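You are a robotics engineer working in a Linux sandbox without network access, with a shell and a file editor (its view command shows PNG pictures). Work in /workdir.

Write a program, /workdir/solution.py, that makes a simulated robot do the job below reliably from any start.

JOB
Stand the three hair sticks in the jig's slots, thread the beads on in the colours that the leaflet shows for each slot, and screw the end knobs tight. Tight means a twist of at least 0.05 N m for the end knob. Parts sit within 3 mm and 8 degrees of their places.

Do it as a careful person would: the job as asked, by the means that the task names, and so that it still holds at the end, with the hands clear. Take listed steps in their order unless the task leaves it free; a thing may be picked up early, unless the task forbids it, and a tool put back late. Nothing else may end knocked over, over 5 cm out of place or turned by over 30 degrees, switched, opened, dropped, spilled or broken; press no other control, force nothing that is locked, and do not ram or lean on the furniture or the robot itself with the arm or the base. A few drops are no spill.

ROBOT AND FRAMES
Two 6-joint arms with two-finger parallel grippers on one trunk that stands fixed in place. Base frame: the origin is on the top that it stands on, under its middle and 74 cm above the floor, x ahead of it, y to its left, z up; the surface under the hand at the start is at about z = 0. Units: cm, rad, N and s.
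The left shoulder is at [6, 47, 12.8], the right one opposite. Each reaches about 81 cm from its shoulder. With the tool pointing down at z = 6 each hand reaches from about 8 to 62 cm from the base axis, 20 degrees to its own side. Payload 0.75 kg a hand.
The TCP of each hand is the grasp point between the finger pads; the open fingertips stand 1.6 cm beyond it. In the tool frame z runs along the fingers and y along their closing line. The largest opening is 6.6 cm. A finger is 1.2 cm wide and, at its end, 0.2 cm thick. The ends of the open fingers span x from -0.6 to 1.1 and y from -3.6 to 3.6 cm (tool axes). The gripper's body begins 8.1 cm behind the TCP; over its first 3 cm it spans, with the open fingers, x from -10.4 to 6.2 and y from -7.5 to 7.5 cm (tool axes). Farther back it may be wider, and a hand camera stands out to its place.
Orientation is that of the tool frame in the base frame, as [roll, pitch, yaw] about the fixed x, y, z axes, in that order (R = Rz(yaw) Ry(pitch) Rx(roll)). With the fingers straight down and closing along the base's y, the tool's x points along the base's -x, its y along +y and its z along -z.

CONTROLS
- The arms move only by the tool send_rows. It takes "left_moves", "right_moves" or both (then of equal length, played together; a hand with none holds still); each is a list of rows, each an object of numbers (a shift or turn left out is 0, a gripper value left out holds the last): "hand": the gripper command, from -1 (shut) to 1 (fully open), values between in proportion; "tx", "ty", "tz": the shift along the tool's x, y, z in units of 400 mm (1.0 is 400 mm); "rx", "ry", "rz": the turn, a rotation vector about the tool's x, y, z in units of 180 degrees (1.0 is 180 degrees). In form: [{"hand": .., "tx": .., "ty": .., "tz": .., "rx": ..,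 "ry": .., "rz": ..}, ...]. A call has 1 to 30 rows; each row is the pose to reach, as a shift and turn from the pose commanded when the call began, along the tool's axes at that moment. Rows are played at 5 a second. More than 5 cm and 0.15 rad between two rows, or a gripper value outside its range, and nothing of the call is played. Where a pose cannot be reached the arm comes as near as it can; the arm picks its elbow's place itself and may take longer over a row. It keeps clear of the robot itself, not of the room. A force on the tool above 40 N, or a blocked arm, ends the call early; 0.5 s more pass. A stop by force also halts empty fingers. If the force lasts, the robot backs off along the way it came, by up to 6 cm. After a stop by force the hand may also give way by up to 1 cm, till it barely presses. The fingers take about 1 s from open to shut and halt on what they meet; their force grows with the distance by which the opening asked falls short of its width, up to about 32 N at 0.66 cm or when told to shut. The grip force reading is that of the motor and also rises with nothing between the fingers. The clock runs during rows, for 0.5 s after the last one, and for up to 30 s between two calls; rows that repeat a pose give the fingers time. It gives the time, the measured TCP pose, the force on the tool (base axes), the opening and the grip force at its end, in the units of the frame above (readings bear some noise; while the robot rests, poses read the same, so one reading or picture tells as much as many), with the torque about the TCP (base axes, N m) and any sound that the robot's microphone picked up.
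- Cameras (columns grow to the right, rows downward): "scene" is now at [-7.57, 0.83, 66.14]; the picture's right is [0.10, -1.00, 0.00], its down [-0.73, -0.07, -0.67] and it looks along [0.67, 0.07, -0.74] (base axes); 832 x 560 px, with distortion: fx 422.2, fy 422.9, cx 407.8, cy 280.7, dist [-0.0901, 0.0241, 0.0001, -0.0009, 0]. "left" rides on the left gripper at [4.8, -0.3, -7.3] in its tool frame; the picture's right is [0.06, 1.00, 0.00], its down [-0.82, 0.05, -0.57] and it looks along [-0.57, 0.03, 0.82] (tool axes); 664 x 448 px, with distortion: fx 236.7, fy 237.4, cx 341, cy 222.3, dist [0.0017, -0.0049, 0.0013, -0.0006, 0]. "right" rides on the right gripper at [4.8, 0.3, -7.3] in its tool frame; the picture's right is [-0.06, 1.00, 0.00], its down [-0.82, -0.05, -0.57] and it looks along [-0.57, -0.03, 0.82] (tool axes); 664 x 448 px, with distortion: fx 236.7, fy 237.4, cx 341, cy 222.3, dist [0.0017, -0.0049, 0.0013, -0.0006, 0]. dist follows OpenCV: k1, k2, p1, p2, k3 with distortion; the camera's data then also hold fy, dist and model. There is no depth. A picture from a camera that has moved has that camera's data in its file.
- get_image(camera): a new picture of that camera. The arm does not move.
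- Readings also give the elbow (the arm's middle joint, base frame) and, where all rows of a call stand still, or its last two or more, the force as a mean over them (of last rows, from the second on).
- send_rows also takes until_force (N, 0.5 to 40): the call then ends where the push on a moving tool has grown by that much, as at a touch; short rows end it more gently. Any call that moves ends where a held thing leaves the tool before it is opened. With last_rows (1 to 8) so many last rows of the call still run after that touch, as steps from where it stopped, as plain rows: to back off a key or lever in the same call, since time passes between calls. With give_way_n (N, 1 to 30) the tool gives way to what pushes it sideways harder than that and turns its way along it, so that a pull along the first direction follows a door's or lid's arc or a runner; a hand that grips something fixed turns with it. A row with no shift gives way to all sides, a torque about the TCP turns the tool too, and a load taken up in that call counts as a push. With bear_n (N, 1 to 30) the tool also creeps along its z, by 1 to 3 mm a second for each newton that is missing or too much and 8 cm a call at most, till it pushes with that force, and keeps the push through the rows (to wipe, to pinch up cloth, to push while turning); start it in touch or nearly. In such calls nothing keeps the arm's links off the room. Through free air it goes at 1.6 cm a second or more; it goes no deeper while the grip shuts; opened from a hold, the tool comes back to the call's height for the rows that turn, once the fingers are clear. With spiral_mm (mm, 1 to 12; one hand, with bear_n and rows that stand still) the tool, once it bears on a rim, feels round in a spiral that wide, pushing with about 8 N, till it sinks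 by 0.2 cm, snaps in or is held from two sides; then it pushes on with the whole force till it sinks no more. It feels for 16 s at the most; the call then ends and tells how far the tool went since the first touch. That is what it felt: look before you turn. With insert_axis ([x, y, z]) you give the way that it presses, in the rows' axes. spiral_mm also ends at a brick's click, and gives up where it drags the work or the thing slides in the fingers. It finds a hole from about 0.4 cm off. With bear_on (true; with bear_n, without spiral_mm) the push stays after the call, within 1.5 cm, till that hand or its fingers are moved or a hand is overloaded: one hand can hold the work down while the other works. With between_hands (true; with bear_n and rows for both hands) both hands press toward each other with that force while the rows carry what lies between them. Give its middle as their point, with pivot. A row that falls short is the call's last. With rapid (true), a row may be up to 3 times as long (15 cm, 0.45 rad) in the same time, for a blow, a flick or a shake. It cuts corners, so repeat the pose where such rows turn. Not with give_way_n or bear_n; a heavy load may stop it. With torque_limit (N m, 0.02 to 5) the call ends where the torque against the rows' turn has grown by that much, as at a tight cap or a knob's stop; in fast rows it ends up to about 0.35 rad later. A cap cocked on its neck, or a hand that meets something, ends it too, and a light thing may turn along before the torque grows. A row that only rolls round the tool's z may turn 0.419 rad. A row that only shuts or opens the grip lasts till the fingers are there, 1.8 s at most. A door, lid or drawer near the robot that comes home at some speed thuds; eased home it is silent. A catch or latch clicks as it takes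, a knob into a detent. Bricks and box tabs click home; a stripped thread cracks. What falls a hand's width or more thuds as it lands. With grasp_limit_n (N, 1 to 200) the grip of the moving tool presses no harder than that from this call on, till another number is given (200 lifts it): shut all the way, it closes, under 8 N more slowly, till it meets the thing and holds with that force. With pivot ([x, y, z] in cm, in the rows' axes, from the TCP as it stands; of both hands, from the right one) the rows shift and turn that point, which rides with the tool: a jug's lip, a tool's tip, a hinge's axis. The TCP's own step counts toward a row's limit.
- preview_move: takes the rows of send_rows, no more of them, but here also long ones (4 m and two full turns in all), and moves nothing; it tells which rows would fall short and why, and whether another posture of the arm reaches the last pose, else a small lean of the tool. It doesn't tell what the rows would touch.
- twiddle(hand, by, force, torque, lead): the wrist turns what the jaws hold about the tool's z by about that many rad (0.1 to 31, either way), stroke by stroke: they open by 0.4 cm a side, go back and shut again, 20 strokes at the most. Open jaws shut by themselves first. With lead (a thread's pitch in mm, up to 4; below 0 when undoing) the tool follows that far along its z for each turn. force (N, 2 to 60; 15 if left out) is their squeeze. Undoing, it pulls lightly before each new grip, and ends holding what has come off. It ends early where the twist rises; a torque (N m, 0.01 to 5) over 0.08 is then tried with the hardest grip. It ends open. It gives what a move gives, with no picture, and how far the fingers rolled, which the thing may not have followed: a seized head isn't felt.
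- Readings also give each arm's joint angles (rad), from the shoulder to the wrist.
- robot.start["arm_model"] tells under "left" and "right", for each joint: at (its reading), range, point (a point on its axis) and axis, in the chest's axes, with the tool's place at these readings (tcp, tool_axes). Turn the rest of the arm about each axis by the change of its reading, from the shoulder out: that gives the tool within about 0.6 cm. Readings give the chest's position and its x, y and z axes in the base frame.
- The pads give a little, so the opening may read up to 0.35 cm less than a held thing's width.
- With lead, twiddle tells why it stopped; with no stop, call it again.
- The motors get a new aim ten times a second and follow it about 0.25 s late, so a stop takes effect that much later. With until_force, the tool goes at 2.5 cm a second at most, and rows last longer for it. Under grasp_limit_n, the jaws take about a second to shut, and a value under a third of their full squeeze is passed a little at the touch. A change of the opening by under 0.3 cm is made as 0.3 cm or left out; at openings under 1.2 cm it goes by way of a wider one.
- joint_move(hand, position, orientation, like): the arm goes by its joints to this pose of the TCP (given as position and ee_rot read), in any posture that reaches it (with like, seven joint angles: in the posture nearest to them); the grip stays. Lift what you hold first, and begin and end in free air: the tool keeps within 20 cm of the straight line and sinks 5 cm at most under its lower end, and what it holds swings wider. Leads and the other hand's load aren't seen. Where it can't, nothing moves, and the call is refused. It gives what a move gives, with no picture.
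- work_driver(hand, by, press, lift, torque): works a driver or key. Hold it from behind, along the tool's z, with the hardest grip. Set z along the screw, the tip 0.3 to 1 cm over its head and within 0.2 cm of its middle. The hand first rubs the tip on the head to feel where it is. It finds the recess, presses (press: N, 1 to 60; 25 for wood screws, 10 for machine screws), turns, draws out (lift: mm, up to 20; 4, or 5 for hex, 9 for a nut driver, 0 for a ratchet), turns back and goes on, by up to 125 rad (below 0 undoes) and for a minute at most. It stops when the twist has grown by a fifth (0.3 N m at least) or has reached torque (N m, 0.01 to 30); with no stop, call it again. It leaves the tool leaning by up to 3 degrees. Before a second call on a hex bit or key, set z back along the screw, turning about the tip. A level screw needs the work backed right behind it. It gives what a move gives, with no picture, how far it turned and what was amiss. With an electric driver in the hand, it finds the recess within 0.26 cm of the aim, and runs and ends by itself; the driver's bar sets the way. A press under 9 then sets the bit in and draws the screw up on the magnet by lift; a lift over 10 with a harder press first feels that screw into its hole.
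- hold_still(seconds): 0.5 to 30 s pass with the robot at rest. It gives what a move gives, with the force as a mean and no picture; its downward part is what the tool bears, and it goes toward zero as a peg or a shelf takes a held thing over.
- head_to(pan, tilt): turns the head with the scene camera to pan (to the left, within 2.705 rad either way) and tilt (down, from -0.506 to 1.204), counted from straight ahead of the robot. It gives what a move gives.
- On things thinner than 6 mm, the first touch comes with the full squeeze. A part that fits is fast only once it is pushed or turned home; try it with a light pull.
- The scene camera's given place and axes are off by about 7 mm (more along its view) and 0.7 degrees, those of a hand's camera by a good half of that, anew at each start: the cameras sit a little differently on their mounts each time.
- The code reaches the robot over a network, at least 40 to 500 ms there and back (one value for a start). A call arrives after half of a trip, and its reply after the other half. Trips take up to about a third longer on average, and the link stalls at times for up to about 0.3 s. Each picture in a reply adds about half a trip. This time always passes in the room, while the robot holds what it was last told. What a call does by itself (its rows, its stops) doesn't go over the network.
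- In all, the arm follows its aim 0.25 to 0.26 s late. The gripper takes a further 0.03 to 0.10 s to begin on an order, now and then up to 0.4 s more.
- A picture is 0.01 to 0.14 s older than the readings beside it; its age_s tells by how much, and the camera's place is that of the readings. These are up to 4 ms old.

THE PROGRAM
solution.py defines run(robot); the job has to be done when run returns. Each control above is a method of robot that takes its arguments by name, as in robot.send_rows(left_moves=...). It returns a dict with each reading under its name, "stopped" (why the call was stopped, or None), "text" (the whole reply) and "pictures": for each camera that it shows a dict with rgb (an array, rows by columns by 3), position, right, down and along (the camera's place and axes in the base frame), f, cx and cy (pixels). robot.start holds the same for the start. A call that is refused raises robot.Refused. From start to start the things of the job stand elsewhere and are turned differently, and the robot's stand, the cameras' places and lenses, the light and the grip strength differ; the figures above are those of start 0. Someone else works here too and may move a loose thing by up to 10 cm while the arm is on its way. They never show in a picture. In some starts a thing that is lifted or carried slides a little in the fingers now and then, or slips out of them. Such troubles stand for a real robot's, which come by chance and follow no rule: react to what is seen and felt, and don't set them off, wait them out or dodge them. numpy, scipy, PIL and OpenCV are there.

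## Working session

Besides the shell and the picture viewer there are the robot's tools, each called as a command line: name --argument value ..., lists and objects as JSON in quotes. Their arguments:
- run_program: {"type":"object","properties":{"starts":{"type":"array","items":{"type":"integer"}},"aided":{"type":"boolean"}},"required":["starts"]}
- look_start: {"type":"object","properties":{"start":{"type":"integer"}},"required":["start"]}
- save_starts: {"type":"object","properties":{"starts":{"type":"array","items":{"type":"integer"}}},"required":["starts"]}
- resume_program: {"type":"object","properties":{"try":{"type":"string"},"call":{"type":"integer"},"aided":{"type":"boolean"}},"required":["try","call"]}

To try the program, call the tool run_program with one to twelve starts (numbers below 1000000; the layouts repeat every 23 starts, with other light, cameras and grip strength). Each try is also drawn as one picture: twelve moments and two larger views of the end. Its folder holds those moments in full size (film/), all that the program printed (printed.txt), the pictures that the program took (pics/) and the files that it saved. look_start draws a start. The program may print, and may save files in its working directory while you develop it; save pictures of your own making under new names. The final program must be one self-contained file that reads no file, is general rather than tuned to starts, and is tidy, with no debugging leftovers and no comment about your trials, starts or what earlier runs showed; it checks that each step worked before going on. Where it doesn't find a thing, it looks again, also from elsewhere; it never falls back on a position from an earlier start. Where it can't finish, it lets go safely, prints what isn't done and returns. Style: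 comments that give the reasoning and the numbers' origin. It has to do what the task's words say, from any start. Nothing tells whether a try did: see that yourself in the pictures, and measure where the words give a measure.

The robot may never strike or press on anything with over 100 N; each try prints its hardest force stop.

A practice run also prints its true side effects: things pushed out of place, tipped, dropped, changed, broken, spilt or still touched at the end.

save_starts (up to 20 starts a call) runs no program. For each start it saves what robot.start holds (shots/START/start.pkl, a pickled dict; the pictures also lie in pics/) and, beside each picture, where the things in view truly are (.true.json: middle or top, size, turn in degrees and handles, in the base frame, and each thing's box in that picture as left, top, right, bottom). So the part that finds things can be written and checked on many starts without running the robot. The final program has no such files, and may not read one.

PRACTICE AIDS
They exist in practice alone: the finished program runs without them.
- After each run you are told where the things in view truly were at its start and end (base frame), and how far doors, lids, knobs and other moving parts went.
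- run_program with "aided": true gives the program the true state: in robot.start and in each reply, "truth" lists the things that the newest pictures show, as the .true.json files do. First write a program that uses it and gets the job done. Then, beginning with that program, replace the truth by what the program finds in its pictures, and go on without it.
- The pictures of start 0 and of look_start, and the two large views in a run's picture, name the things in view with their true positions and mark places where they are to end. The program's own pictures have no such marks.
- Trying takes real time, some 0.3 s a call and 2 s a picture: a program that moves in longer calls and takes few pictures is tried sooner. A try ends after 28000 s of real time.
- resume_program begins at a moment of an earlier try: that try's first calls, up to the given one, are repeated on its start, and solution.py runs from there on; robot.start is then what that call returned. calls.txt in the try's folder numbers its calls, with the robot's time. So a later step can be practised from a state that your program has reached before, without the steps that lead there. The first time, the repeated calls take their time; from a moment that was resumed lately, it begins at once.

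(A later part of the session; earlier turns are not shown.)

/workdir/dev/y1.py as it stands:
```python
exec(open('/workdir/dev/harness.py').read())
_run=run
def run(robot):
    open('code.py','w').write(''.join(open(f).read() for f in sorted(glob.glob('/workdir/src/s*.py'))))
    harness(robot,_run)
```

```bash
cd /workdir; cat src/s7_job.py src/s4b_find.py
```

```text
# ---------------------------------------------------------------- the robot at the table

CLEAR_ROW = 95          # the middle row of the part of a hand's picture that the fingers leave free
# Views of the jig from which an arm learns its joint zeros: x and y by the jig, distance, yaw, lean.
JIG_VIEWS = {"left": [(0, 0, 31, 0, 0), (0, 6, 27, -0.9, 0), (-1, 15, 28, 0, 0), (-1, 2, 25, -0.3, 0.35),
                      (0, -13, 27, 0, 0), (0, -3, 25, 0.8, 0), (-1, 0, 20, 0, 0)],
             "right": [(0, 0, 36, 1.1, 0.3), (0, 0, 32, 0.3, 0.3), (0, -2, 30, 1.7, 0.3), (0, 0, 42, 0.7, 0),
                       (0, -3, 26, 1.1, 0.5), (0, 0, 34, -0.2, 0.4)]}
HEAD_AIMS = ((0.33, 0.95), (0.1, 0.9), (0.55, 0.9), (-0.3, 0.95))       # pan and tilt; the first shows the whole mat
# Tilts of the hand for taking something off the table, by size: a far thing needs the hand to lean
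# outwards, a near one inwards. Beyond these the camera or the box opposite it comes down on the table.
TILTS = (0, 0.15, -0.15, 0.3, -0.3, 0.45, -0.45, 0.58, -0.58)


def note(*words):
    print(*words)


def back(tool, distance):
    return tool @ pose(position=(0, 0, -distance))


def fingertip_grasp(middle, height, yaw, tilt):
    """The tool pose with a thing's middle between the fingertips, and these 0.2 off the ground, height below."""
    x = 0.3 + 0.25 * tilt
    corner = max((0.79 - x) * np.sin(tilt), (-0.19 - x) * np.sin(tilt))
    depth = (height - 0.2 + 0.1 * abs(tilt) - corner) / np.cos(tilt)
    return pointing_down(middle, yaw, tilt) @ pose(position=(-x, 0, depth - FINGERTIP))


class Bench:
    """Looking, moving about, and learning where the large things are."""

    def __init__(self, robot):
        self.robot = robot
        self.left, self.right = self.arms = Arm(robot, "left"), Arm(robot, "right")
        self.room = Room(self.arms)
        self.gains = {"scene": 1, "left": 1, "right": 1}
        self.jig = self.leaflet = None
        self.calibrated, self.parked = set(), set()
        self.load = ()                      # points of what is carried, in the tool frame

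    def picture(self, camera):
        return self.robot.get_image(camera=camera)["pictures"][camera]

    def look(self, arm=None):
        """A view by a hand's camera, or by the head's."""
        name = arm.side if arm else "scene"
        view = View(self.picture(name))
        view.image *= self.gains[name]
        if arm:
            view.q, view.camera = arm.q, arm.tool() @ arm.mount
            mask_fingers(view, arm.mount, arm.width)
        return view

    def travel(self, arm, goal, opening=None, without=(), margin=1.5):
        """Goes to a tool pose by a way that is clear of everything known; the other arm waits aside."""
        for other in self.arms:
            if other is not arm:
                self.park(other)
        self.parked.discard(arm)
        self.drive(arm, goal, opening, without, margin)

    def drive(self, arm, goal, opening=None, without=(), margin=1.5):
        q, hand = arm.solve(goal), (max(arm.width, opening or 0), self.load, without)
        if not arm.in_step and self.room.clearance(arm, [arm.q], *hand) > 2:
            arm.get_in_step()
        path = None if q is None else self.room.route(arm, q, *hand, margin)
        if path is None and self.room.clearance(arm, [arm.q], *hand) < 0.3:
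            arm.follow(self.room.way_out(arm, *hand), speed=1.2, free=False)
            note("way out", arm.tool()[:3, 3], self.room.clearance(arm, [arm.q], *hand))
            path = None if q is None else self.room.route(arm, q, *hand, margin)
        if path is None:
            raise Trouble(f"no clear way for the {arm.side} hand to {goal[:3, 3].round(1)}")
        arm.follow(path, opening=opening)

    def park(self, arm):
        """High beside its shoulder an arm hides nothing from the head."""
        if arm not in self.parked:
            offset = (14, 4, 30) if arm is self.left else (18, 12, 28)
            self.drive(arm, pointing_down(arm.shoulder * [1, 1, 0] + offset))
            self.parked.add(arm)

    def vantage(self, arm, target, distance, yaw=0.0, lean=0.0, margin=3.0):
        """A tool pose that shows target above the fingers, leaning over to it if it is far."""
        eye = arm.mount[:3, 3]
        sight = eye + distance * arm.mount[:3, :3] @ unit([0, (CLEAR_ROW - 224) / 237, 1])
        axis = unit(np.cross(np.subtract(target, arm.shoulder), UP))
        for angle in np.r_[np.arange(lean, 0.9, 0.07), np.arange(lean, -0.6, -0.07)]:
            rotation = turn(axis * angle) @ pointing_down((0, 0, 0), yaw)[:3, :3]
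            tool = pose(rotation, target - rotation @ sight)
            q = arm.solve(tool)
            if q is not None and q[2] > LEAST_ELBOW + 0.15 and self.room.clearance(arm, [q], FULL_OPENING) > margin:
                return tool
        return None

    def look_at(self, arm, target, distance, yaw=0.0, lean=0.0, margin=3.0):
        tool = self.vantage(arm, target, distance, yaw, lean, margin)
        if tool is None:
            return None
        self.travel(arm, tool, FULL_OPENING, margin=margin)
        return self.look(arm)

    def overview(self, pan, tilt):
        for arm in self.arms:
            self.park(arm)
        self.robot.head_to(pan=pan, tilt=tilt)
        return self.look()

    def searches(self):
        """Ever wider looks: by the head, then by the left hand from above, from three sides in turn."""
        for yaw in (0, -1.6, 1.6):
            for pan, tilt in (HEAD_AIMS[0], (0.8, 1.15), (-0.4, 1.15)):
                yield self.overview(pan, tilt)
            for x, y in ((3, 0), (8, 20), (6, -20), (-12, -8), (-12, 14), (-12, -28), (0, 32), (-22, -5)):
                yield self.look_at(self.left, apply(self.jig, (x, y, 0)), 26, yaw)

    def free_spots(self, arm, room):
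        """Spots with so much room round them and well in the left hand's reach, the nearest first.

        Brass shows better on the mat, which begins 16 cm before the jig, than on the bare wood."""
        spots = apply(self.jig, [(x, y, 0) for x in range(-22, 10, 2) for y in range(-24, 22, 2)])
        for spot in spots[np.argsort(norm(spots - arm.tool()[:3, 3]) + 10 * (spots[:, 0] < self.jig[0, 3] - 15))]:
            if 32 < norm((spot - self.left.shoulder)[:2]) < 51 and spot[0] > 14 and self.room.floor_gap(spot) > room:
                yield spot[:2]

    def face_jig(self):
        """Turns the head to the jig. Returns where its camera then is."""
        self.robot.head_to(pan=heading(self.jig[:3, 3]) - 0.15, tilt=0.95)
        return self.look().camera[:3, 3]

    def prepare(self, attempt):
        """Clears the head's view and finds the jig and the leaflets in it. Returns that view."""
        for arm in self.arms:
            found = fit_mount(arm, View(self.picture(arm.side)))
            arm.get_in_step()
            arm.follow(self.room.lift(arm, arm.q, 28))
            self.park(arm)
            if not found:                   # from here the fingers have another background
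                fit_mount(arm, View(self.picture(arm.side)))
        for pan, tilt in np.roll(HEAD_AIMS, -attempt, 0).tolist():
            self.gains["scene"] = 1
            view = self.overview(pan, tilt)
            score, jig = find_jig(view, (12, 58, -25, 45), np.radians(range(-60, 61, 3)))
            fit = Fit(jig_edges, [(view, view.camera)], jig, [0.3, 0.3, 0, 0, 0, 0.03], (4, 2, 1.5))
            if score > 0.4 and fit.support > 0.6:
                break
        else:
            raise Trouble("the jig was not found")
        self.set_jig(fit.frame)
        self.gains["scene"] = white_balance(view, self.jig)
        view.image *= self.gains["scene"]
        # Each kit's leaflet stands behind it; the next kit is to the right, and nothing of it is 10 cm high.
        self.leaflet, other = (find_leaflet(view, self.jig @ flat(16, y, 0)).frame for y in (0, -55))
        grid = np.meshgrid(np.linspace(-0.5, 0.5, 28) * SHEET[0], np.linspace(0, 1, 20) * SHEET[1])
        card = on_sheet(*grid).reshape(-1, 3)
        self.room.things.update({"leaflet": apply(self.leaflet, card), "other leaflet": apply(other, card),
                                 "other kit": box_points(other @ flat(-19, -2, 0), (17, 19, 10), 2)})
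        return view

    def set_jig(self, frame):
        self.jig = flat(*frame[:2, 3], heading(frame[:, 0]))
        self.room.add_ledge("plate", self.jig, PLATE)
        self.room.add_ledge("block", self.jig, BLOCK)

    def calibrate(self, arm):
        """Views the jig from several postures. Returns the views, which also show the table round it.

        Till the first sighting the hand may be some cm from where it is read, so it keeps farther off."""
        calibration, views, self.gains[arm.side] = Calibration(arm, self.jig), [], 1
        for x, y, distance, yaw, lean in JIG_VIEWS[arm.side]:
            for margin in (3.0,) if calibration.sightings else (4.9, 3.5):
                view = self.look_at(arm, apply(self.jig, (x, y, 2)), distance, yaw, lean, margin)
                if view:
                    views.append(view)
                    calibration.add(view)
                    break
        note("calibrated", len(views), len(calibration.sightings), np.degrees(arm.zero), calibration.values[6:9])
        if len(calibration.sightings) < 3:
            raise Trouble(f"the {arm.side} camera did not find the jig")
        for view in views:
            view.camera = arm.tool(view.q) @ arm.mount
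        self.gains[arm.side] = np.median([white_balance(view, self.jig) for view in views], 0)
        for view in views:
            view.image *= self.gains[arm.side]
        self.calibrated.add(arm)
        return views

    def drift(self, view):
        """The small correction that takes the left arm's idea of the base frame to the jig's."""
        tcp = pose(position=(view.camera @ inverse(self.left.mount))[:3, 3])
        fit = Fit(jig_edges, [(view, view.camera)], self.jig, [0.2] * 3 + [0.005] * 3, (6, 3, 1.5, 1.5), pivot=tcp)
        note("drift", fit.support, fit.count, six_of(inverse(tcp) @ self.jig @ inverse(fit.frame) @ tcp) * [10, 10, 10, 57, 57, 57])
        if fit.support < 0.6 or fit.count < 60:
            raise Trouble("the jig is not where it was")
        return self.jig @ inverse(fit.frame)


# ---------------------------------------------------------------- finding beads and knobs

WORK_AREA, CELL = (-4, 63, -27, 57), 0.2
# Each kind's log(red / green) and log(blue / green) after white balance, and how much they vary.
HUES = {"white": (0.01, -0.06, 0.07, 0.10), "pink": (0.58, 0.2, 0.2, 0.13), "yellow": (0.13, -0.85, 0.08, 0.3),
        "knob": (0.27, -0.8, 0.08, 0.28), "green": (-0.6, -0.52, 0.2, 0.16), "blue": (-0.4, 0.5, 0.13, 0.09)}


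def tones(colours):
    """Two measures of hue, which light and shade change little, and one of brightness."""
    red, green, blue = np.moveaxis(np.log(colours + 8), -1, 0)
    return np.stack([red - green, blue - green, 0.5 * np.log(colours.mean(-1) + 8)], -1)


def likeness(tone, kind):
    hue = HUES[kind]
    return np.exp(-0.25 * (((tone[..., :2] - hue[:2]) / hue[2:]) ** 2).sum(-1))


def open_table(view, tall_things, z, area):
    """The picture redrawn on the level z, and where nothing known hides that level."""
    top, seen = from_above(view, z, area, CELL)
    eye, seen = view.camera[:3, 3], np.uint8(seen)
    for cloud in tall_things:
        cloud = cloud[cloud[:, 2] > z - 0.3]
        if len(cloud):
            shadow = eye[:2] + (cloud[:, :2] - eye[:2]) * (eye[2] - z) / np.maximum(eye[2] - cloud[:, 2:], 2)
            cv2.fillConvexPoly(seen, cv2.convexHull(np.int32((shadow - area[::2])[:, ::-1] / CELL + 0.5)), 0)
    return top, seen


def part_scores(view, tall_things, area, ground):
    """For each kind a map of spots of its colour and size, and a map of how well the view shows them."""
    top, seen = open_table(view, tall_things, ground + 0.8, area)
    eye, corner = view.camera[:3, 3] - ground * UP, np.array(area[::2])
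    cells = np.stack(np.indices(seen.shape, np.float32), -1)
    slant = (cells * CELL + corner - eye[:2]) / (eye[2] - 0.8)
    tone = tones(blurred(top, 0.6))

    def at(offset):
        return sample(tone, (cells + offset / CELL)[..., ::-1])

    # Rings inside, just outside and well outside a bead's outline, which a slanted view draws out.
    inner, outer, far = (np.array([at(radius * way + share * slant * (unit(slant) @ way)[..., None])
                                   for way in ring(1, 0, 12)[:, :2]])
                         for radius, share in ((0.5, 0.2), (1.08, 0.65), (1.7, 0.65)))
    hue_gap, light_gap = norm((inner - outer)[..., :2]), np.maximum(inner - outer, 0)[..., 2]
    # One side in twelve may match its background by chance. White stands out by its brightness too.
    coloured, white = (np.clip(np.partition(gap, 1, axis=0)[1] / 0.2 - 0.25, 0, 1)
                       for gap in (hue_gap, np.hypot(hue_gap, light_gap)))
    overflow = np.median(norm((outer - far)[..., :2]), 0) / (np.median(norm((inner - far)[..., :2]), 0) + 0.05)
    own = np.median(inner, 0)
    hole = np.clip((own - at(0.3 * slant))[..., 2] / 0.08, 0, 1)
    cues = {"white": white, "yellow": coloured * (0.7 + 0.3 * hole), "knob": coloured * (1 - 0.4 * hole)}
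    scores = [cues.get(kind, coloured) * likeness(own, kind) * np.clip(2 - 4 * overflow, 0, 1) for kind in HUES]
    pixels_per_cm = view.focal[0] / eye[2] / (1 + norm(slant) ** 2)
    return np.float32(scores), cv2.erode(seen, np.ones((7, 7))) * np.clip(pixels_per_cm - 2.5, 0, 7)


def find_parts(views, tall_things, area, ground):
    """Parts resting at the height ground on which the views agree, the surest first."""
    total, weight = 0, 0
    for view in views:
        scores, quality = part_scores(view, tall_things, area, ground)
        total = total + np.array([cv2.dilate(score, np.ones((3, 3))) for score in scores]) * quality
        weight = weight + quality
    total, parts = np.array([blurred(score / (weight + 0.5), 1.2) for score in total]), []
    while total.max() > 0.25:
        kind, i, j = np.unravel_index(total.argmax(), total.shape)
        frame = flat(area[0] + i * CELL, area[2] + j * CELL, 0, ground + BEAD / 2)
        parts.append(Part(list(HUES)[kind], frame, total.max(), ground))
        total[:, max(i - 7, 0):i + 8, max(j - 7, 0):j + 8] = 0
    return parts
```

```bash
cd /workdir; cat src/s4_models.py
```

```text
# ---------------------------------------------------------------- what the things look like
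# Sizes were measured in calibrated pictures of the kit and of the hand.

PLATE = np.array([4.15, 9.44, 1.33])        # the jig's plate: half depth, half length, top
BLOCK = np.array([1.59, 8.18, 5.6])         # the block on it
SLOTS = (5.8, 0.0, -5.8)                    # y of slots 1, 2 and 3, marked by as many red dots
DOTS = np.array([(-2.89, y, PLATE[2]) for y in (5.8, 0.45, -0.45, -4.9, -5.8, -6.7)])
FINGERTIP = 1.6                             # beyond the TCP


def ring(radius, z, count=32, phase=0.0):
    angle = phase + np.arange(count) * 2 * np.pi / count
    return np.c_[radius * np.cos(angle), radius * np.sin(angle), np.full(count, z)]


def rectangle(x, y, z):
    return np.array([(-x, -y, z), (x, -y, z), (x, y, z), (-x, y, z)])


def select(keep, *arrays):
    return tuple(array[keep] for array in arrays)


def finger_corners(opening, side):
    """Near and far corner of a fingertip, its inner edge's far end, and its outer edge's two ends."""
    corners = np.array([(0.79, 0, FINGERTIP), (-0.19, 0, FINGERTIP), (-2.62, 0.68, -5),
                        (0.79, 0.2, FINGERTIP), (1.61, 1.97, -2.5)])
    return (corners + [0, opening / 2, 0]) * [1, side, 1]


def finger_edges(opening):
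    def edges(view, frame):
        starts, ends = [], []
        for side in (-1, 1):
            near, far, inner, tip, outer = finger_corners(opening, side)
            for a, b, share in ((near, far, 0.85), (far, inner, 0.6), (tip, outer, 0.7)):
                starts.append(a + 0.1 * (b - a))
                ends.append(a + share * (b - a))
        return along_lines(view, frame, starts, ends, 3)
    return edges


def mask_fingers(view, mount, opening):
    """Blanks each finger and the round boss at its root."""
    root = np.array([(2, 2.3, -5), (2, 0.7, -5.5), (-3.2, 0.8, -6.5), (-3.2, 4, -7.5), (2.5, 4, -7.5)])
    boss = np.vstack([ring(1.1, y, 12)[:, [0, 2, 1]] + [1.85, 0, -5.45] for y in (0.7, 2.6)])
    for side in (-1, 1):
        base, bulge = ((cloud + [0, opening / 2, 0]) * [1, side, 1] for cloud in (root, boss))
        for cloud in (np.vstack([finger_corners(opening, side), base]), bulge):
            hull = cv2.convexHull(np.round(view.project(cloud, inverse(mount))).astype(np.int32))
            cv2.fillConvexPoly(view.free, hull, 0)
    view.free = cv2.erode(view.free, np.ones((3, 3), np.uint8))


def jig_edges(view, frame):
    """The jig's clean edges: where a side face shows, the edge above it is too faint to use."""
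    eye = inverse(frame)[:3, 3]
    facing = np.array([-eye[1], eye[0], eye[1], -eye[0]])
    loops = [(rectangle(*PLATE), facing < PLATE[[1, 0, 1, 0]]),
             (rectangle(*BLOCK), facing < BLOCK[[1, 0, 1, 0]] - 0.5),
             (rectangle(*BLOCK[:2], PLATE[2]), facing > BLOCK[[1, 0, 1, 0]] + 2)]
    starts = np.vstack([loop[use] for loop, use in loops])
    ends = np.vstack([np.roll(loop, -1, 0)[use] for loop, use in loops])
    spacing = 1300 / norm(eye) / 15
    dots = [ring(0.286, 0, 12) + dot for dot in DOTS]
    parts = (along_lines(view, frame, starts, ends, spacing),
             along_lines(view, frame, np.vstack(dots), np.vstack([np.roll(d, -1, 0) for d in dots]), spacing / 2))
    points, pixels, normals = (np.concatenate(x) for x in zip(*parts))
    towards = eye - points + 1e-9
    low, high = ((BLOCK - 0.03) * [-1, -1, 0] - points) / towards, (BLOCK - 0.03 - points) / towards
    behind_block = np.maximum(np.minimum(low, high).max(1), 0) < np.maximum(low, high).min(1)
    clear = view.shows(pixels + 2 * normals) & view.shows(pixels - 2 * normals)
    return select(~behind_block & clear, points, pixels, normals)


def from_above(view, z, box, cell):
    """The picture redrawn on the level z over box (x0, x1, y0, y1), and where it is seen."""
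    x, y = np.meshgrid(np.arange(box[0], box[1], cell), np.arange(box[2], box[3], cell), indexing="ij")
    points = apply(inverse(view.camera), np.stack([x, y, np.full_like(x, z)], -1))
    pixels = view.project(points, np.eye(4))
    return sample(view.image, pixels), view.shows(pixels) & (norm(points[..., :2]) < 2 * points[..., 2])


def blurred(image, sigma):
    return cv2.GaussianBlur(np.float32(image), (0, 0), sigma)


def shifted(image, cells):
    return cv2.warpAffine(image, np.float32([[1, 0, -cells[1]], [0, 1, -cells[0]]]), image.shape[1::-1])


def find_jig(view, box, yaws):
    """Looks for the six red dots together with the three dark slots. Gives a score to 1 and a pose."""
    cell = 0.15
    plate, seen = from_above(view, PLATE[2], box, cell)
    red = blurred(np.log((plate[..., 0] + 20) / (plate[..., 1] + 20)), 1.3)
    red = np.float32(np.clip(cv2.morphologyEx(red, cv2.MORPH_TOPHAT, np.ones((9, 9))) / 0.3, 0, 1) * seen)
    block, seen = from_above(view, BLOCK[2], box, cell)
    dark = cv2.morphologyEx(blurred(np.log(block[..., 0] + 20), 1.5), cv2.MORPH_BLACKHAT, np.ones((11, 11)))
    dark = cv2.dilate(np.float32(np.clip(dark / 0.5, 0, 1) * seen), np.ones((7, 7)))
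    near_red, best = cv2.dilate(red, np.ones((3, 3))), (-1, None)
    for yaw in yaws:
        rotation = turn([0, 0, yaw]) / cell
        dots = [shifted(near_red, rotation @ dot) for dot in DOTS]
        slots = [shifted(dark, rotation @ [0, y, 0]) for y in SLOTS]
        gaps = np.max([shifted(red, rotation @ [DOTS[0, 0], y, 0]) for y in (-3, 3, 4.5, 7.1)], 0)
        score = blurred((np.mean(dots, 0) + np.min(dots, 0) + np.mean(slots, 0) + np.min(slots, 0)) / 4 - gaps / 2, 1)
        i, j = np.unravel_index(score.argmax(), score.shape)
        if score[i, j] > best[0]:
            best = score[i, j], flat(box[0] + i * cell, box[2] + j * cell, yaw)
    return best


def solid_edges(pieces, rims=(), spacing=2.0, held=False):
    """Edges of a thing made of convex pieces (point clouds, nearest first) and of rims on it.

    A rim is (loop, how many of the pieces can hide it). Fingers lie behind what they hold."""
    def edges(view, frame):
        parts, hulls = [], []

        def add(loop, hiders):
            points, pixels, normals = along_lines(view, frame, loop, np.roll(loop, -1, 0), spacing)
            keep = np.all((pixels > 3) & (pixels < np.subtract(view.image.shape[1::-1], 4)), 1)
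            if not held and len(points):
                keep &= view.shows(pixels)
            for hull in hiders:
                outward = unit((np.roll(hull, -1, 0) - hull)[:, ::-1] * [1, -1])
                keep &= (pixels @ outward.T - (hull * outward).sum(1)).max(1) > 1
            parts.append(select(keep, points, pixels, normals))

        for cloud in pieces:
            pixels = view.project(cloud, frame)
            order = cv2.convexHull(np.float32(pixels), returnPoints=False).ravel()
            add(cloud[order], hulls)
            hulls.append(pixels[order])
        for loop, hiders in rims:
            add(loop, hulls[:hiders])
        return tuple(np.concatenate(x) for x in zip(*parts))
    return edges


def lathe(*profile):
    return np.vstack([ring(radius, z) for radius, z in profile])


# A hair stick has its origin at the blade's point, z along it and y across the flat blade.
COLLAR = 9.7                                # the middle of the brass collar, which is 1 cm high
STICK_LENGTH = 15.5
BRASS_WORK = [lathe((0.19, 14.93), (0.19, 15.36), (0.08, STICK_LENGTH)),
              lathe((0.182, 10.2), (0.182, 14.93)), lathe((0.58, 9.2), (0.58, 10.2))]
SECTION = np.vstack([rectangle(0.15, 0.35, 0), rectangle(0.1, 0.4, 0)])          # its edges are bevelled
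BLADE = np.vstack([rectangle(0.05, 0.08, 0), SECTION + UP, SECTION + 9.2 * UP])
COLLAR_RIM = [(ring(0.58, 10.2), 2)]
RACK_PITCH, RACK_FLOOR, RACK_TOP = 4.75, 0.8, 4.85
SHEET = np.array([42.4, 30.2])              # a leaflet's card; it leans back by 30 degrees
MAT_BLUE = np.array([0.8, 1.0, 1.2])        # the mat's mean red and blue against its green


def white_balance(view, jig):
    """Gains that take out a camera's colour cast, judged by the blue mat round the jig."""
    x, y = jig[:2, 3]
    top, seen = from_above(view, 0, (x - 14, x + 13, y - 24, y + 24), 0.5)
    colour = np.median(top[seen & (top[..., 2] > 1.1 * top[..., 0])], 0)
    return np.float32(MAT_BLUE * colour[1] / colour)


def brassiness(colours):
    """0 to 1: brass holds far less blue than even wood in shadow."""
    return np.clip((np.log((colours[..., 0] + colours[..., 1] + 12) / (2 * colours[..., 2] + 12)) - 0.75) / 0.4, 0, 1)


def brass_inside(colours):
    return 0.1 + np.roll(ndimage.uniform_filter1d(brassiness(colours), 5, axis=1), 4, 1)


def find_rack(view, box):
    """Three brass collars in a row, each with its pin above and its dark blade below."""
    cell = 0.15

    def level(z, measure, slack):
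        image, seen = from_above(view, z, box, cell)
        return cv2.dilate(blurred(measure(image) * seen, 1.2), np.ones((slack, slack)))

    def darkness(image):
        return np.clip(1.6 - image.max(2) / 90, 0, 1)

    collar = level(RACK_FLOOR + COLLAR, brassiness, 3)
    stick = collar * (1 + np.mean([level(z, brassiness, 5) for z in (13, 14, 15)], 0)
                      + np.mean([level(z, darkness, 5) for z in (6.5, 7.5, 8.5)], 0)) / 3
    best = -1, None
    for yaw in np.radians(range(-90, 90, 2)):
        step = turn([0, 0, yaw])[:, 0] * RACK_PITCH / cell
        three = [shifted(np.float32(stick), k * step) for k in (-1, 0, 1)]
        score = blurred(np.min(three, 0) + np.mean(three, 0), 1.5) / 2
        i, j = np.unravel_index(score.argmax(), score.shape)
        if score[i, j] > best[0]:
            best = score[i, j], flat(box[0] + i * cell, box[2] + j * cell, yaw)
    return best


def on_sheet(across, up):
    """Points of a leaflet in its frame, from cm to the reader's right of its middle and cm up it."""
    across, up = np.broadcast_arrays(across, up)
    return np.stack([up * np.sin(np.pi / 6), -across, up * np.cos(np.pi / 6)], -1)


def sheet_edges(view, frame):
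    corners = on_sheet(np.array([-1, 1, 1, -1]) * SHEET[0] / 2, np.array([0, 0, 1, 1]) * SHEET[1])
    points, pixels, normals = along_lines(view, frame, np.roll(corners, -1, 0), corners, 4)
    return select(view.shows(pixels), points, pixels, normals)


def paper_inside(colours):
    white = colours.min(2)
    return np.clip((np.roll(white, 5, 1) - np.roll(white, -5, 1)) / 25, 0, 1)


def find_leaflet(view, near):
    fit = Fit(sheet_edges, [(view, view.camera)], near, [2, 3, 0, 0, 0, 0.05], (30, 12, 5, 3), paper_inside)
    return Fit(sheet_edges, [(view, view.camera)], fit.frame, [0.3] * 3 + [0.01] * 3, (3, 2, 1.5), paper_inside)


def prism(sides, radius, bevel, corner):
    """A bead with flat sides, one of them facing y, with bevelled edges and cut corners."""
    profile = (radius - bevel, -0.6), (radius, bevel - 0.6), (radius, 0.6 - bevel), (radius - bevel, 0.6)
    return np.array([turn([0, 0, 2 * np.pi * k / sides]) @ (sign * (r * np.tan(np.pi / sides) - corner), r, z)
                     for r, z in profile for k in range(sides) for sign in (-1, 1)])


# Beads and knobs have z along the hole and their origin 0.6 above the foot, half a bead's height.
BEAD = 1.2
BARREL = lathe((0.55, -0.6), (0.77, -0.45), (0.81, -0.25), (0.81, 0.25), (0.77, 0.45), (0.55, 0.6))
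KNOB = lathe((0.62, -0.6), (0.72, -0.5), (0.72, 0.27), (0.64, 0.5), (0.48, 0.7), (0.25, 0.85), (0.05, 0.9))
# For each kind: its outline, its width between the fingers and the number of its flat sides.
SHAPES = {"white": (BARREL, 1.6, 0), "pink": (BARREL, 1.6, 0), "yellow": (BARREL, 1.6, 0),
          "green": (prism(4, 0.725, 0.095, 0.125), 1.4, 4), "blue": (prism(6, 0.76, 0.075, 0), 1.5, 6),
          "knob": (KNOB, 1.4, 0)}


class Part:
    """A bead or a knob. frame is in the base frame, or in the tool's while the part is held."""

    def __init__(self, kind, frame, score=1.0, ground=0.0):
        self.kind, self.frame, self.score, self.ground = kind, frame, score, ground
        self.sure, self.failures, self.tried = False, 0, []         # tried: the grasps that did not get it

    outline = property(lambda self: SHAPES[self.kind][0])
    sides = property(lambda self: SHAPES[self.kind][2])
    place = property(lambda self: self.frame[:3, 3])
    stance = property(lambda self: round(self.frame[2, 2]))         # 1 on its foot, 0 on its side, -1 on its head

    @property
    def width(self):
        """Between the fingers; a six-sided bead that lies on its side is taken by its corners."""
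        return SHAPES[self.kind][1] / (np.cos(np.pi / 6) if self.sides == 6 and self.stance == 0 else 1)

    def edges(self, held=False):
        def visible(view, frame):
            eye = unit(inverse(frame)[:3, 3])
            end = np.sign(eye[2])
            holed = abs(eye[2]) > 0.55 and (self.kind != "knob" or end < 0)
            return solid_edges([self.outline], [(ring(0.258, 0.46 * end), 0)] * int(holed), 1.5, held)(view, frame)
        return visible
```

```bash
cd /workdir; cp dev/y1.py solution.py
```

```text
(no output)
```

run_program --starts '[119,124]'

```text
start 119: the program ran to its end; ended at 1465 s after 941 calls; force stops 0; side effects: none; picture: runs/047_start119/film.png
truly, at the start (base frame, cm): hair stick middle [28.9, 39.6, 8.6], turned -68.0 degrees; green bead middle [42.5, 13.0, 0.6], turned -93.0 degrees; white bead middle [24.9, 8.4, 0.6], turned -78.0 degrees; pink bead middle [28.9, -2.2, 0.6], turned 28.0 degrees; white bead middle [42.7, 18.6, 0.6], turned 171.0 degrees; hair stick middle [33.5, 39.8, 8.6], turned -133.0 degrees; blue bead middle [41.0, 9.3, 0.6], turned -76.0 degrees; yellow bead middle [24.5, -7.2, 0.6], turned 152.0 degrees; blue bead middle [25.5, 32.4, 0.6], turned -150.0 degrees; white bead middle [37.9, 1.8, 0.6], turned -89.0 degrees; hair stick middle [38.4, 39.7, 8.6], turned -23.0 degrees; pink bead middle [34.8, 29.8, 0.6], turned 17.0 degrees; green bead middle [19.0, -0.7, 0.6], turned 71.0 degrees; yellow bead middle [26.0, 47.3, 0.6], turned 129.0 degrees; pink bead middle [40.2, 25.4, 0.6], turned 153.0 degrees; end knob middle [43.5, 3.1, 0.7], turned -98.0 degrees
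truly, at the end (base frame, cm): hair stick middle [32.9, 11.2, 9.0], turned -89.0 degrees; green bead middle [33.1, 23.0, 12.0], turned -5.0 degrees; white bead middle [32.9, 17.1, 15.6], turned -64.0 degrees; pink bead middle [32.9, 11.2, 15.6], turned 92.0 degrees; white bead middle [33.1, 23.0, 15.6], turned -95.0 degrees; hair stick middle [33.0, 17.0, 9.0], turned -86.0 degrees; blue bead middle [32.9, 17.1, 14.4], turned -121.0 degrees; yellow bead middle [32.9, 17.1, 13.2], turned -41.0 degrees; blue bead middle [33.0, 17.1, 12.0], turned -114.0 degrees; white bead middle [33.1, 23.0, 13.2], turned -24.0 degrees; hair stick middle [33.0, 22.9, 9.0], turned -89.0 degrees; pink bead middle [33.1, 23.0, 14.4], turned -25.0 degrees; green bead middle [32.9, 11.2, 13.2], turned 178.0 degrees; yellow bead middle [32.9, 11.2, 14.4], turned 116.0 degrees; pink bead middle [32.9, 11.2, 12.0], turned -172.0 degrees; end knob middle [32.8, 11.2, 16.9], turned -154.0 degrees
While trying to thread bead 1 in slot 2: the part was not made out in the hand.
The job is done.
calls 941 cpu 34

start 124: the program ran to its end; ended at 1607 s after 1017 calls; force stops 0; side effects: none; picture: runs/047_start124/film.png
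truly, at the start (base frame, cm): hair stick middle [26.5, 32.0, 8.6], turned -58.0 degrees; green bead middle [45.8, 9.9, 0.6], turned 22.0 degrees; white bead middle [29.4, 41.8, 0.6], turned -162.0 degrees; pink bead middle [33.7, 2.6, 0.6], turned 165.0 degrees; white bead middle [41.0, 47.3, 0.6], turned 36.0 degrees; hair stick middle [31.0, 32.9, 8.6], turned -123.0 degrees; blue bead middle [28.0, 16.0, 0.6], turned 137.0 degrees; yellow bead middle [38.3, -4.1, 0.6], turned 142.0 degrees; blue bead middle [15.4, 11.2, 0.6], turned 150.0 degrees; white bead middle [54.4, -13.7, 0.6], turned 73.0 degrees; hair stick middle [35.8, 33.6, 8.6], turned -13.0 degrees; pink bead middle [19.6, 20.2, 0.6], turned -116.0 degrees; green bead middle [50.2, 27.1, 0.6], turned -59.0 degrees; yellow bead middle [23.7, 14.9, 0.6], turned -46.0 degrees; pink bead middle [45.3, 27.4, 0.6], turned -5.0 degrees; end knob middle [46.0, 21.9, 0.7], turned -23.0 degrees
truly, at the end (base frame, cm): hair stick middle [38.0, 11.2, 9.0], turned -90.0 degrees; green bead middle [38.0, 11.1, 13.2], turned 1.0 degrees; white bead middle [37.9, 22.9, 13.2], turned -147.0 degrees; pink bead middle [37.9, 22.9, 14.4], turned -123.0 degrees; white bead middle [37.9, 22.9, 15.6], turned 32.0 degrees; hair stick middle [38.1, 17.0, 9.0], turned -90.0 degrees; blue bead middle [38.1, 17.1, 12.0], turned -71.0 degrees; yellow bead middle [38.2, 17.0, 13.2], turned -174.0 degrees; blue bead middle [38.2, 17.0, 14.4], turned -126.0 degrees; white bead middle [38.2, 17.0, 15.6], turned -123.0 degrees; hair stick middle [37.9, 22.8, 9.0], turned 91.0 degrees; pink bead middle [38.0, 11.2, 15.6], turned -62.0 degrees; green bead middle [37.9, 22.9, 12.0], turned 93.0 degrees; yellow bead middle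 [38.0, 11.2, 14.4], turned 10.0 degrees; pink bead middle [38.0, 11.1, 12.0], turned 12.0 degrees; end knob middle [37.8, 22.8, 16.9], turned -60.0 degrees
While trying to thread bead 2 in slot 3: the bead did not slide down the pin.
The job is done.
calls 1017 cpu 40
```

```bash
cd /workdir; cp hist/built_b.py solution.py; ls runs/046_start119 | head; ls runs/046_start119/pics | grep left.png | tail -60 | tr '\n' ' '; cat runs/046_start119/pics/563_left.json; echo; sed -n 555,600p runs/046_start119/calls.txt | cut -c1-200
```

```text
calls.txt
film
film.png
pics
printed.txt
solution.py
448_left.png 460_left.png 462_left.png 466_left.png 472_left.png 475_left.png 488_left.png 490_left.png 493_left.png 499_left.png 502_left.png 516_left.png 519_left.png 524_left.png 530_left.png 534_left.png 545_left.png 548_left.png 551_left.png 554_left.png 556_left.png 558_left.png 563_left.png 565_left.png 572_left.png 574_left.png 577_left.png 580_left.png 582_left.png 585_left.png 587_left.png 589_left.png 591_left.png 593_left.png 595_left.png 597_left.png 606_left.png 608_left.png 610_left.png 612_left.png 614_left.png 617_left.png 619_left.png 621_left.png 624_left.png 626_left.png 635_left.png 637_left.png 639_left.png 642_left.png 644_left.png 646_left.png 648_left.png 650_left.png 654_left.png 657_left.png 660_left.png 662_left.png 664_left.png 667_left.png {"position": [8.72, 3.57, 14.55], "right": [0.5065, 0.8613, 0.0388], "down": [0.7612, -0.4679, 0.4491], "along": [0.4051, -0.198, -0.8927], "f": 236.7, "cx": 341.0, "cy": 222.3, "fy": 237.4, "dist": [0.0017, -0.0049, 0.0013, -0.0006, 0], "model": "radial", "age_s": 0.036}
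555 780.6 s get_image
556 785.7 s send_rows
557 787.3 s head_to
558 787.3 s get_image
559 789.4 s head_to
560 789.4 s get_image
561 792.0 s head_to
562 792.0 s get_image
563 797.2 s send_rows
564 797.3 s get_image
565 801.0 s send_rows
566 801.1 s get_image
567 805.3 s send_rows
568 805.4 s get_image
569 810.9 s send_rows
570 811.0 s get_image
571 816.1 s send_rows
572 816.1 s get_image
573 823.2 s send_rows
574 825.0 s send_rows
575 825.0 s get_image
576 828.3 s send_rows
577 828.4 s get_image
578 832.7 s send_rows
579 832.7 s get_image
580 839.1 s send_rows
581 839.1 s get_image
582 844.8 s send_rows
583 844.8 s get_image
584 849.9 s send_rows
585 851.4 s head_to
586 851.5 s get_image
587 853.5 s head_to
588 853.5 s get_image
589 856.1 s head_to
590 856.1 s get_image
591 860.8 s send_rows
592 860.9 s get_image
593 865.1 s send_rows
594 865.2 s get_image
595 871.5 s send_rows
596 871.6 s get_image
597 878.7 s send_rows
598 879.6 s send_rows
599 879.7 s get_image
600 883.0 s send_rows
```

```bash
cd /workdir; grep -E "lean|upright|==.*upright" runs/047_start124/notes.txt; echo; grep -E "lean|upright|==.*upright" runs/047_start119/notes.txt; cat src/s3_arm.py
```

```text
933| == set the stick in slot 1 upright 1465.30 933
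940| lean 0 [0.21 0.06 0.  ] [0.06 0.02 0.  ]
946| upright [-0.   -0.   -0.05] 1.34
949| lean 0 [0.24 0.03 0.  ] [0.06 0.02 0.  ]
954| upright [0.03 0.04 0.01] 1.34
957| lean 0 [-0.25  0.01  0.  ] [0.06 0.02 0.  ]
964| upright [ 0.02 -0.04 -0.06] 1.34
967| lean 0 [-0.2  -0.06  0.  ] [0.06 0.02 0.  ]
973| upright [-0.03  0.   -0.05] 1.34
976| lean 0 [ 0.27 -0.03  0.  ] [0.06 0.02 0.  ]
982| upright [ 0.01 -0.01 -0.04] 1.34
985| lean 0 [-0.11  0.05  0.  ] [0.06 0.02 0.  ]
985| == set the stick in slot 2 upright 1545.40 985
991| lean 1 [ 0.32 -0.18  0.  ] [0.07 0.03 0.  ]
998| upright [-0.03  0.03  0.05] 1.34
1001| lean 1 [0.02 0.07 0.  ] [0.07 0.03 0.  ]
1001| == set the stick in slot 3 upright 1574.50 1001
1007| lean 2 [0.05 0.36 0.  ] [ 0.07  0.04 -0.  ]
1012| upright [ 0.01 -0.01 -0.08] 1.37
1015| lean 2 [ 0.1  -0.02  0.  ] [ 0.07  0.04 -0.  ]

846| == set the stick in slot 1 upright 1313.60 846
853| lean 0 [-0.27  0.38  0.  ] [0.09 0.01 0.  ]
858| upright [ 0.02  0.02 -0.02] 1.33
861| lean 0 [0.03 0.09 0.  ] [0.09 0.01 0.  ]
861| == set the stick in slot 2 upright 1341.70 861
867| lean 1 [-0.15  0.38  0.  ] [ 0.09 -0.01  0.  ]
874| upright [ 0.05 -0.   -0.01] 1.36
877| lean 1 [-0.27 -0.03  0.  ] [ 0.09 -0.01  0.  ]
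882| upright [ 0.01 -0.02 -0.03] 1.36
885| lean 1 [0.25 0.03 0.  ] [ 0.09 -0.01  0.  ]
891| upright [-0.01 -0.01 -0.04] 1.36
894| lean 1 [-0.15  0.19  0.  ] [ 0.09 -0.01  0.  ]
902| upright [ 0.06 -0.01 -0.05] 1.33
905| lean 1 [ 0.17 -0.16  0.  ] [ 0.09 -0.01  0.  ]
911| upright [-0.    0.01 -0.01] 1.33
914| lean 1 [0.03 0.09 0.  ] [ 0.09 -0.01  0.  ]
914| == set the stick in slot 3 upright 1419.80 914
920| lean 2 [0.03 0.31 0.  ] [ 0.08  0.01 -0.  ]
926| upright [-0.04  0.01  0.07] 1.33
929| lean 2 [ 0.21 -0.01  0.  ] [ 0.08  0.01 -0.  ]
936| upright [-0.03 -0.03  0.07] 1.33
939| lean 2 [-0.14 -0.04  0.  ] [ 0.08  0.01 -0.  ]


# ---------------------------------------------------------------- the arms

JOINTS = [0, 1, 3, 4, 5, 6]     # of the seven readings the third is a joint with no range
FULL_OPENING = 6.6
WRIST_TO_TCP = 20.1             # from the arm model
LEAST_ELBOW = 0.6               # the elbow is straight at 0.2; nearer to that, poses get touchy
LEAST_WRIST = 0.4               # likewise the wrist, which is straight at 0


class Arm:
    """One arm, driven in joint space so that friction and zero errors can be allowed for."""

    def __init__(self, robot, side):
        self.robot, self.side = robot, side
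        model, chest = robot.start["arm_model"][side], np.array(robot.start["chest position"])
        self.model_angles = np.array(model["at"])[JOINTS]
        self.limits = np.array(model["range"])[JOINTS]
        self.points = np.array(model["point"])[JOINTS] + chest
        self.axes = unit(np.array(model["axis"])[JOINTS])
        self.model_tool = pose(Rotation.from_matrix(np.transpose(model["tool_axes"])).as_matrix(),
                               np.array(model["tcp"]) + chest)
        self.shoulder = self.points[1]
        self.zero = np.zeros(6)             # true joint angle minus its reading
        self.shift = np.zeros(3)            # the arm's place relative to where the head saw the jig
        self.mount = np.eye(4)              # the hand camera in the tool frame
        # Each joint rests short of its command by  offset + friction * (sign of its last motion).
        # Both are tracked by a Kalman filter; the first guesses are typical readings, in mrad.
        self.lag = np.array([[0, 0, 0, 0, 0, 0], [3, 11, 8.5, 10, 3.5, 3]]).T / 1000
        self.lag_cov = np.array([np.diag(v) ** 2 for v in zip([3, 10, 10, 4, 5, 3], [1.5, 4, 3, 4, 2, 1.5])]) / 1e6
        self.read(robot.start)
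        self.command, self.in_step = self.q.copy(), False

    # -- kinematics

    def chain(self, q):
        """Joint axes, points on them, and the tool's pose at the true angles q."""
        rotation, shift, axes, points = np.eye(3), np.zeros(3), np.empty((6, 3)), np.empty((6, 3))
        for i in range(6):
            axes[i], points[i] = rotation @ self.axes[i], rotation @ self.points[i] + shift
            step = turn(axes[i] * (q[i] - self.model_angles[i]))
            rotation, shift = step @ rotation, step @ (shift - points[i]) + points[i]
        return axes, points, pose(rotation, shift) @ self.model_tool

    def invert(self, goal, q):
        """Damped Newton steps from q; a turn of 1 rad counts as 20 cm."""
        for _ in range(30):
            axes, points, tool = self.chain(q)
            error = np.r_[goal[:3, 3] - tool[:3, 3], 20 * turn_vector(goal[:3, :3] @ tool[:3, :3].T)]
            if norm(error) < 1e-3:
                return q, True
            jacobian = np.vstack([np.cross(axes, tool[:3, 3] - points).T, 20 * axes.T])
            step = np.linalg.solve(jacobian.T @ jacobian + 0.01 * np.eye(6), jacobian.T @ error)
            q = q + step * min(1, 0.4 / np.abs(step).max())
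        return q, False

    def tool(self, q=None):
        return moved(self.chain((self.q if q is None else q) + self.zero)[2], self.shift)

    def solve(self, goal, near=None):
        """The readings at which the tool is truly at goal (elbow up), or None if out of reach."""
        goal = moved(goal, -self.shift)
        wrist = goal[:3, 3] - WRIST_TO_TCP * goal[:3, 2] - self.shoulder
        if not 12 < norm(wrist) < 60:
            return None
        if near is None:
            bend = 2 * np.arccos(norm(wrist) / 60.6)            # both links are 30.3 long
            lift = np.pi / 2 - np.arcsin(wrist[2] / norm(wrist)) - bend / 2
            sense = np.sign(self.axes[0, 2])                    # the arms are mirror images of each other
            near = np.array([sense * heading(wrist), lift - 0.2, bend + 0.2, 0, 0, 0])
            in_wrist = Rotation.from_matrix(self.chain(near)[2][:3, :3].T @ goal[:3, :3])
            near[3:] = in_wrist.as_euler("ZYZ") * [sense, 1, sense]
        q, found = self.invert(goal, near + self.zero)
        q = q - self.zero
        inside = np.all(q > self.limits[:, 0] + 0.08) and np.all(q < self.limits[:, 1] - 0.08)
        return q if found and inside and q[2] > LEAST_ELBOW and q[4] > LEAST_WRIST else None

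    # -- talking to the robot

    def read(self, reply):
        """The pose is read more finely than the angles, so the angles are refined from it."""
        self.reply = reply
        tool = pose(Rotation.from_euler("xyz", reply[self.side + "_ee_rot"]).as_matrix(),
                    reply[self.side + "_position"])
        self.q = self.invert(tool, np.array(reply[self.side + "_joint angles"])[JOINTS])[0]
        self.width = reply[self.side + "_gripper_width"]
        self.squeeze = reply[self.side + "_grasp_force"]

    def get_in_step(self):
        """Rows count from the commanded pose, which is not reported; an absolute move fixes it."""
        self.command = self.q + self.lag[:, 0]
        tool = self.chain(self.command)[2]
        self.read(self.robot.joint_move(
            hand=self.side, position=tool[:3, 3].tolist(), like=np.insert(self.command, 2, 0).tolist(),
            orientation=Rotation.from_matrix(tool[:3, :3]).as_euler("xyz").tolist()))
        self.in_step = True

    def send(self, commands, opening=None, **options):
        """Plays joint commands as rows, 30 to a call. Returns False if a torque_limit ended them."""
        for first in range(0, len(commands), 30):
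            origin, rows = inverse(self.chain(self.command)[2]), []
            for q in commands[first:first + 30]:
                row = six_of(origin @ self.chain(q)[2]) / [40, 40, 40, np.pi, np.pi, np.pi]
                rows.append(dict(zip(("tx", "ty", "tz", "rx", "ry", "rz"), row.tolist())))
                if opening is not None:
                    rows[-1]["hand"] = float(2 * opening / FULL_OPENING - 1)
            self.read(self.robot.send_rows(**{self.side + "_moves": rows}, **options))
            self.command = q
            stopped = self.reply["stopped"]
            if stopped:                         # after a stop the measured pose is the commanded one
                self.command, self.in_step = self.q.copy(), False
                if "torque_limit" in options and "torque" in stopped:
                    return False
                raise Trouble(stopped.split(";")[0])
        return True

    def follow(self, path, speed=3.0, free=True, **options):
        """Runs through joint readings at up to speed cm a row, easing in and out.

        In free air the lag that is left at the end trains the friction model."""
        path = np.vstack([self.q, path])
        tools = [self.tool(q) for q in path]
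        steps = [six_of(inverse(a) @ b) for a, b in zip(tools, tools[1:])]
        rows = np.r_[0, np.cumsum([max(norm(s[:3]) / speed, norm(s[3:]) / min(0.11, speed / 12), 1e-6)
                                   for s in steps])]
        pace = np.ones(int(np.ceil(rows[-1])) + 1)
        pace[0], pace[-1] = 0.6, 0.4
        commands, last, run = [], self.q, np.zeros(6)
        for at in np.cumsum(pace) * rows[-1] / pace.sum():
            q = np.array([np.interp(at, rows, path[:, j]) for j in range(6)])
            run = np.where((q - last) * run > 0, run + q - last, q - last)
            commands.append(q + self.lag[:, 0] + self.lag[:, 1] * np.clip(run / 0.001, -1, 1))
            last = q
        self.send(commands + commands[-1:], **options)
        if free and np.abs(self.command - self.q - self.lag[:, 0]).max() > 0.07:        # friction makes up to 0.03
            self.command, self.in_step = self.q.copy(), False
            raise Trouble(f"the {self.side} arm fell short")
        travel = norm((self.q - path[0])[:5])
        # The offsets come from gravity, so they drift as the posture changes, most in the big joints.
        self.lag_cov[:, 0, 0] += (np.array([5, 40, 40, 5, 20, 3]) / 1000 * travel) ** 2 + 3e-4 ** 2
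        for j in range(6):
            if free and min(abs(run[j]), np.abs(self.q[j] - path[:, j]).max()) > 0.002:
                seen = np.array([1, np.sign(run[j])])
                gain = self.lag_cov[j] @ seen / (seen @ self.lag_cov[j] @ seen + 0.002 ** 2)
                self.lag[j] += gain * (self.command[j] - self.q[j] - seen @ self.lag[j])
                self.lag_cov[j] -= np.outer(gain, seen @ self.lag_cov[j])

    def straight(self, goal, q=None):
        """Joint readings along the straight line to goal, or None if it leaves the reach."""
        q = self.q if q is None else q
        start, path = self.tool(q), []
        six = six_of(inverse(start) @ goal)
        count = int(max(norm(six[:3]) / 1.5, norm(six[3:]) / 0.15)) + 1
        for k in range(1, count + 1):
            q = self.solve(start @ nudge(six * k / count), q)
            if q is None:
                return None
            path.append(q)
        return path

    def go(self, goal, **options):
        path = self.straight(goal)
        if path is None:
            raise Trouble(f"the {self.side} hand cannot reach {goal[:3, 3].round(1)}")
        self.follow(path, **options)

    def miss(self, goal):
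        """Where the tool is relative to goal, along goal's axes."""
        return (inverse(goal) @ self.tool())[:3, 3]

    def reach(self, goal, tolerance, speed=0.6):
        """A move in free air that is repeated while friction leaves it short."""
        for _ in range(4):
            self.go(goal, speed=speed)
            if np.all(np.abs(self.miss(goal)) < tolerance):
                break

    def grip(self, opening, **options):
        self.send([self.command] * 2, opening, **options)

    def holds(self, width=None):
        """The pads give, so the opening reads up to 0.35 less than the width between them."""
        return self.squeeze > 3 and (self.width > 0.2 if width is None else -0.35 < self.width - width < 0.12)

    def relax(self):
        """Takes the allowance for friction out of the command, so the tool presses on nothing."""
        self.send([self.q + self.lag[:, 0]] * 2)

    def roll(self, angle, step, **options):
        """Turns only the last joint, to a reading. Returns False if a torque_limit ended it."""
        angles = np.linspace(self.command[5], angle, int(abs(angle - self.command[5]) / step) + 2)
        return self.send([np.r_[self.command[:5], a] for a in np.r_[angles[1:], angle]], **options)
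```

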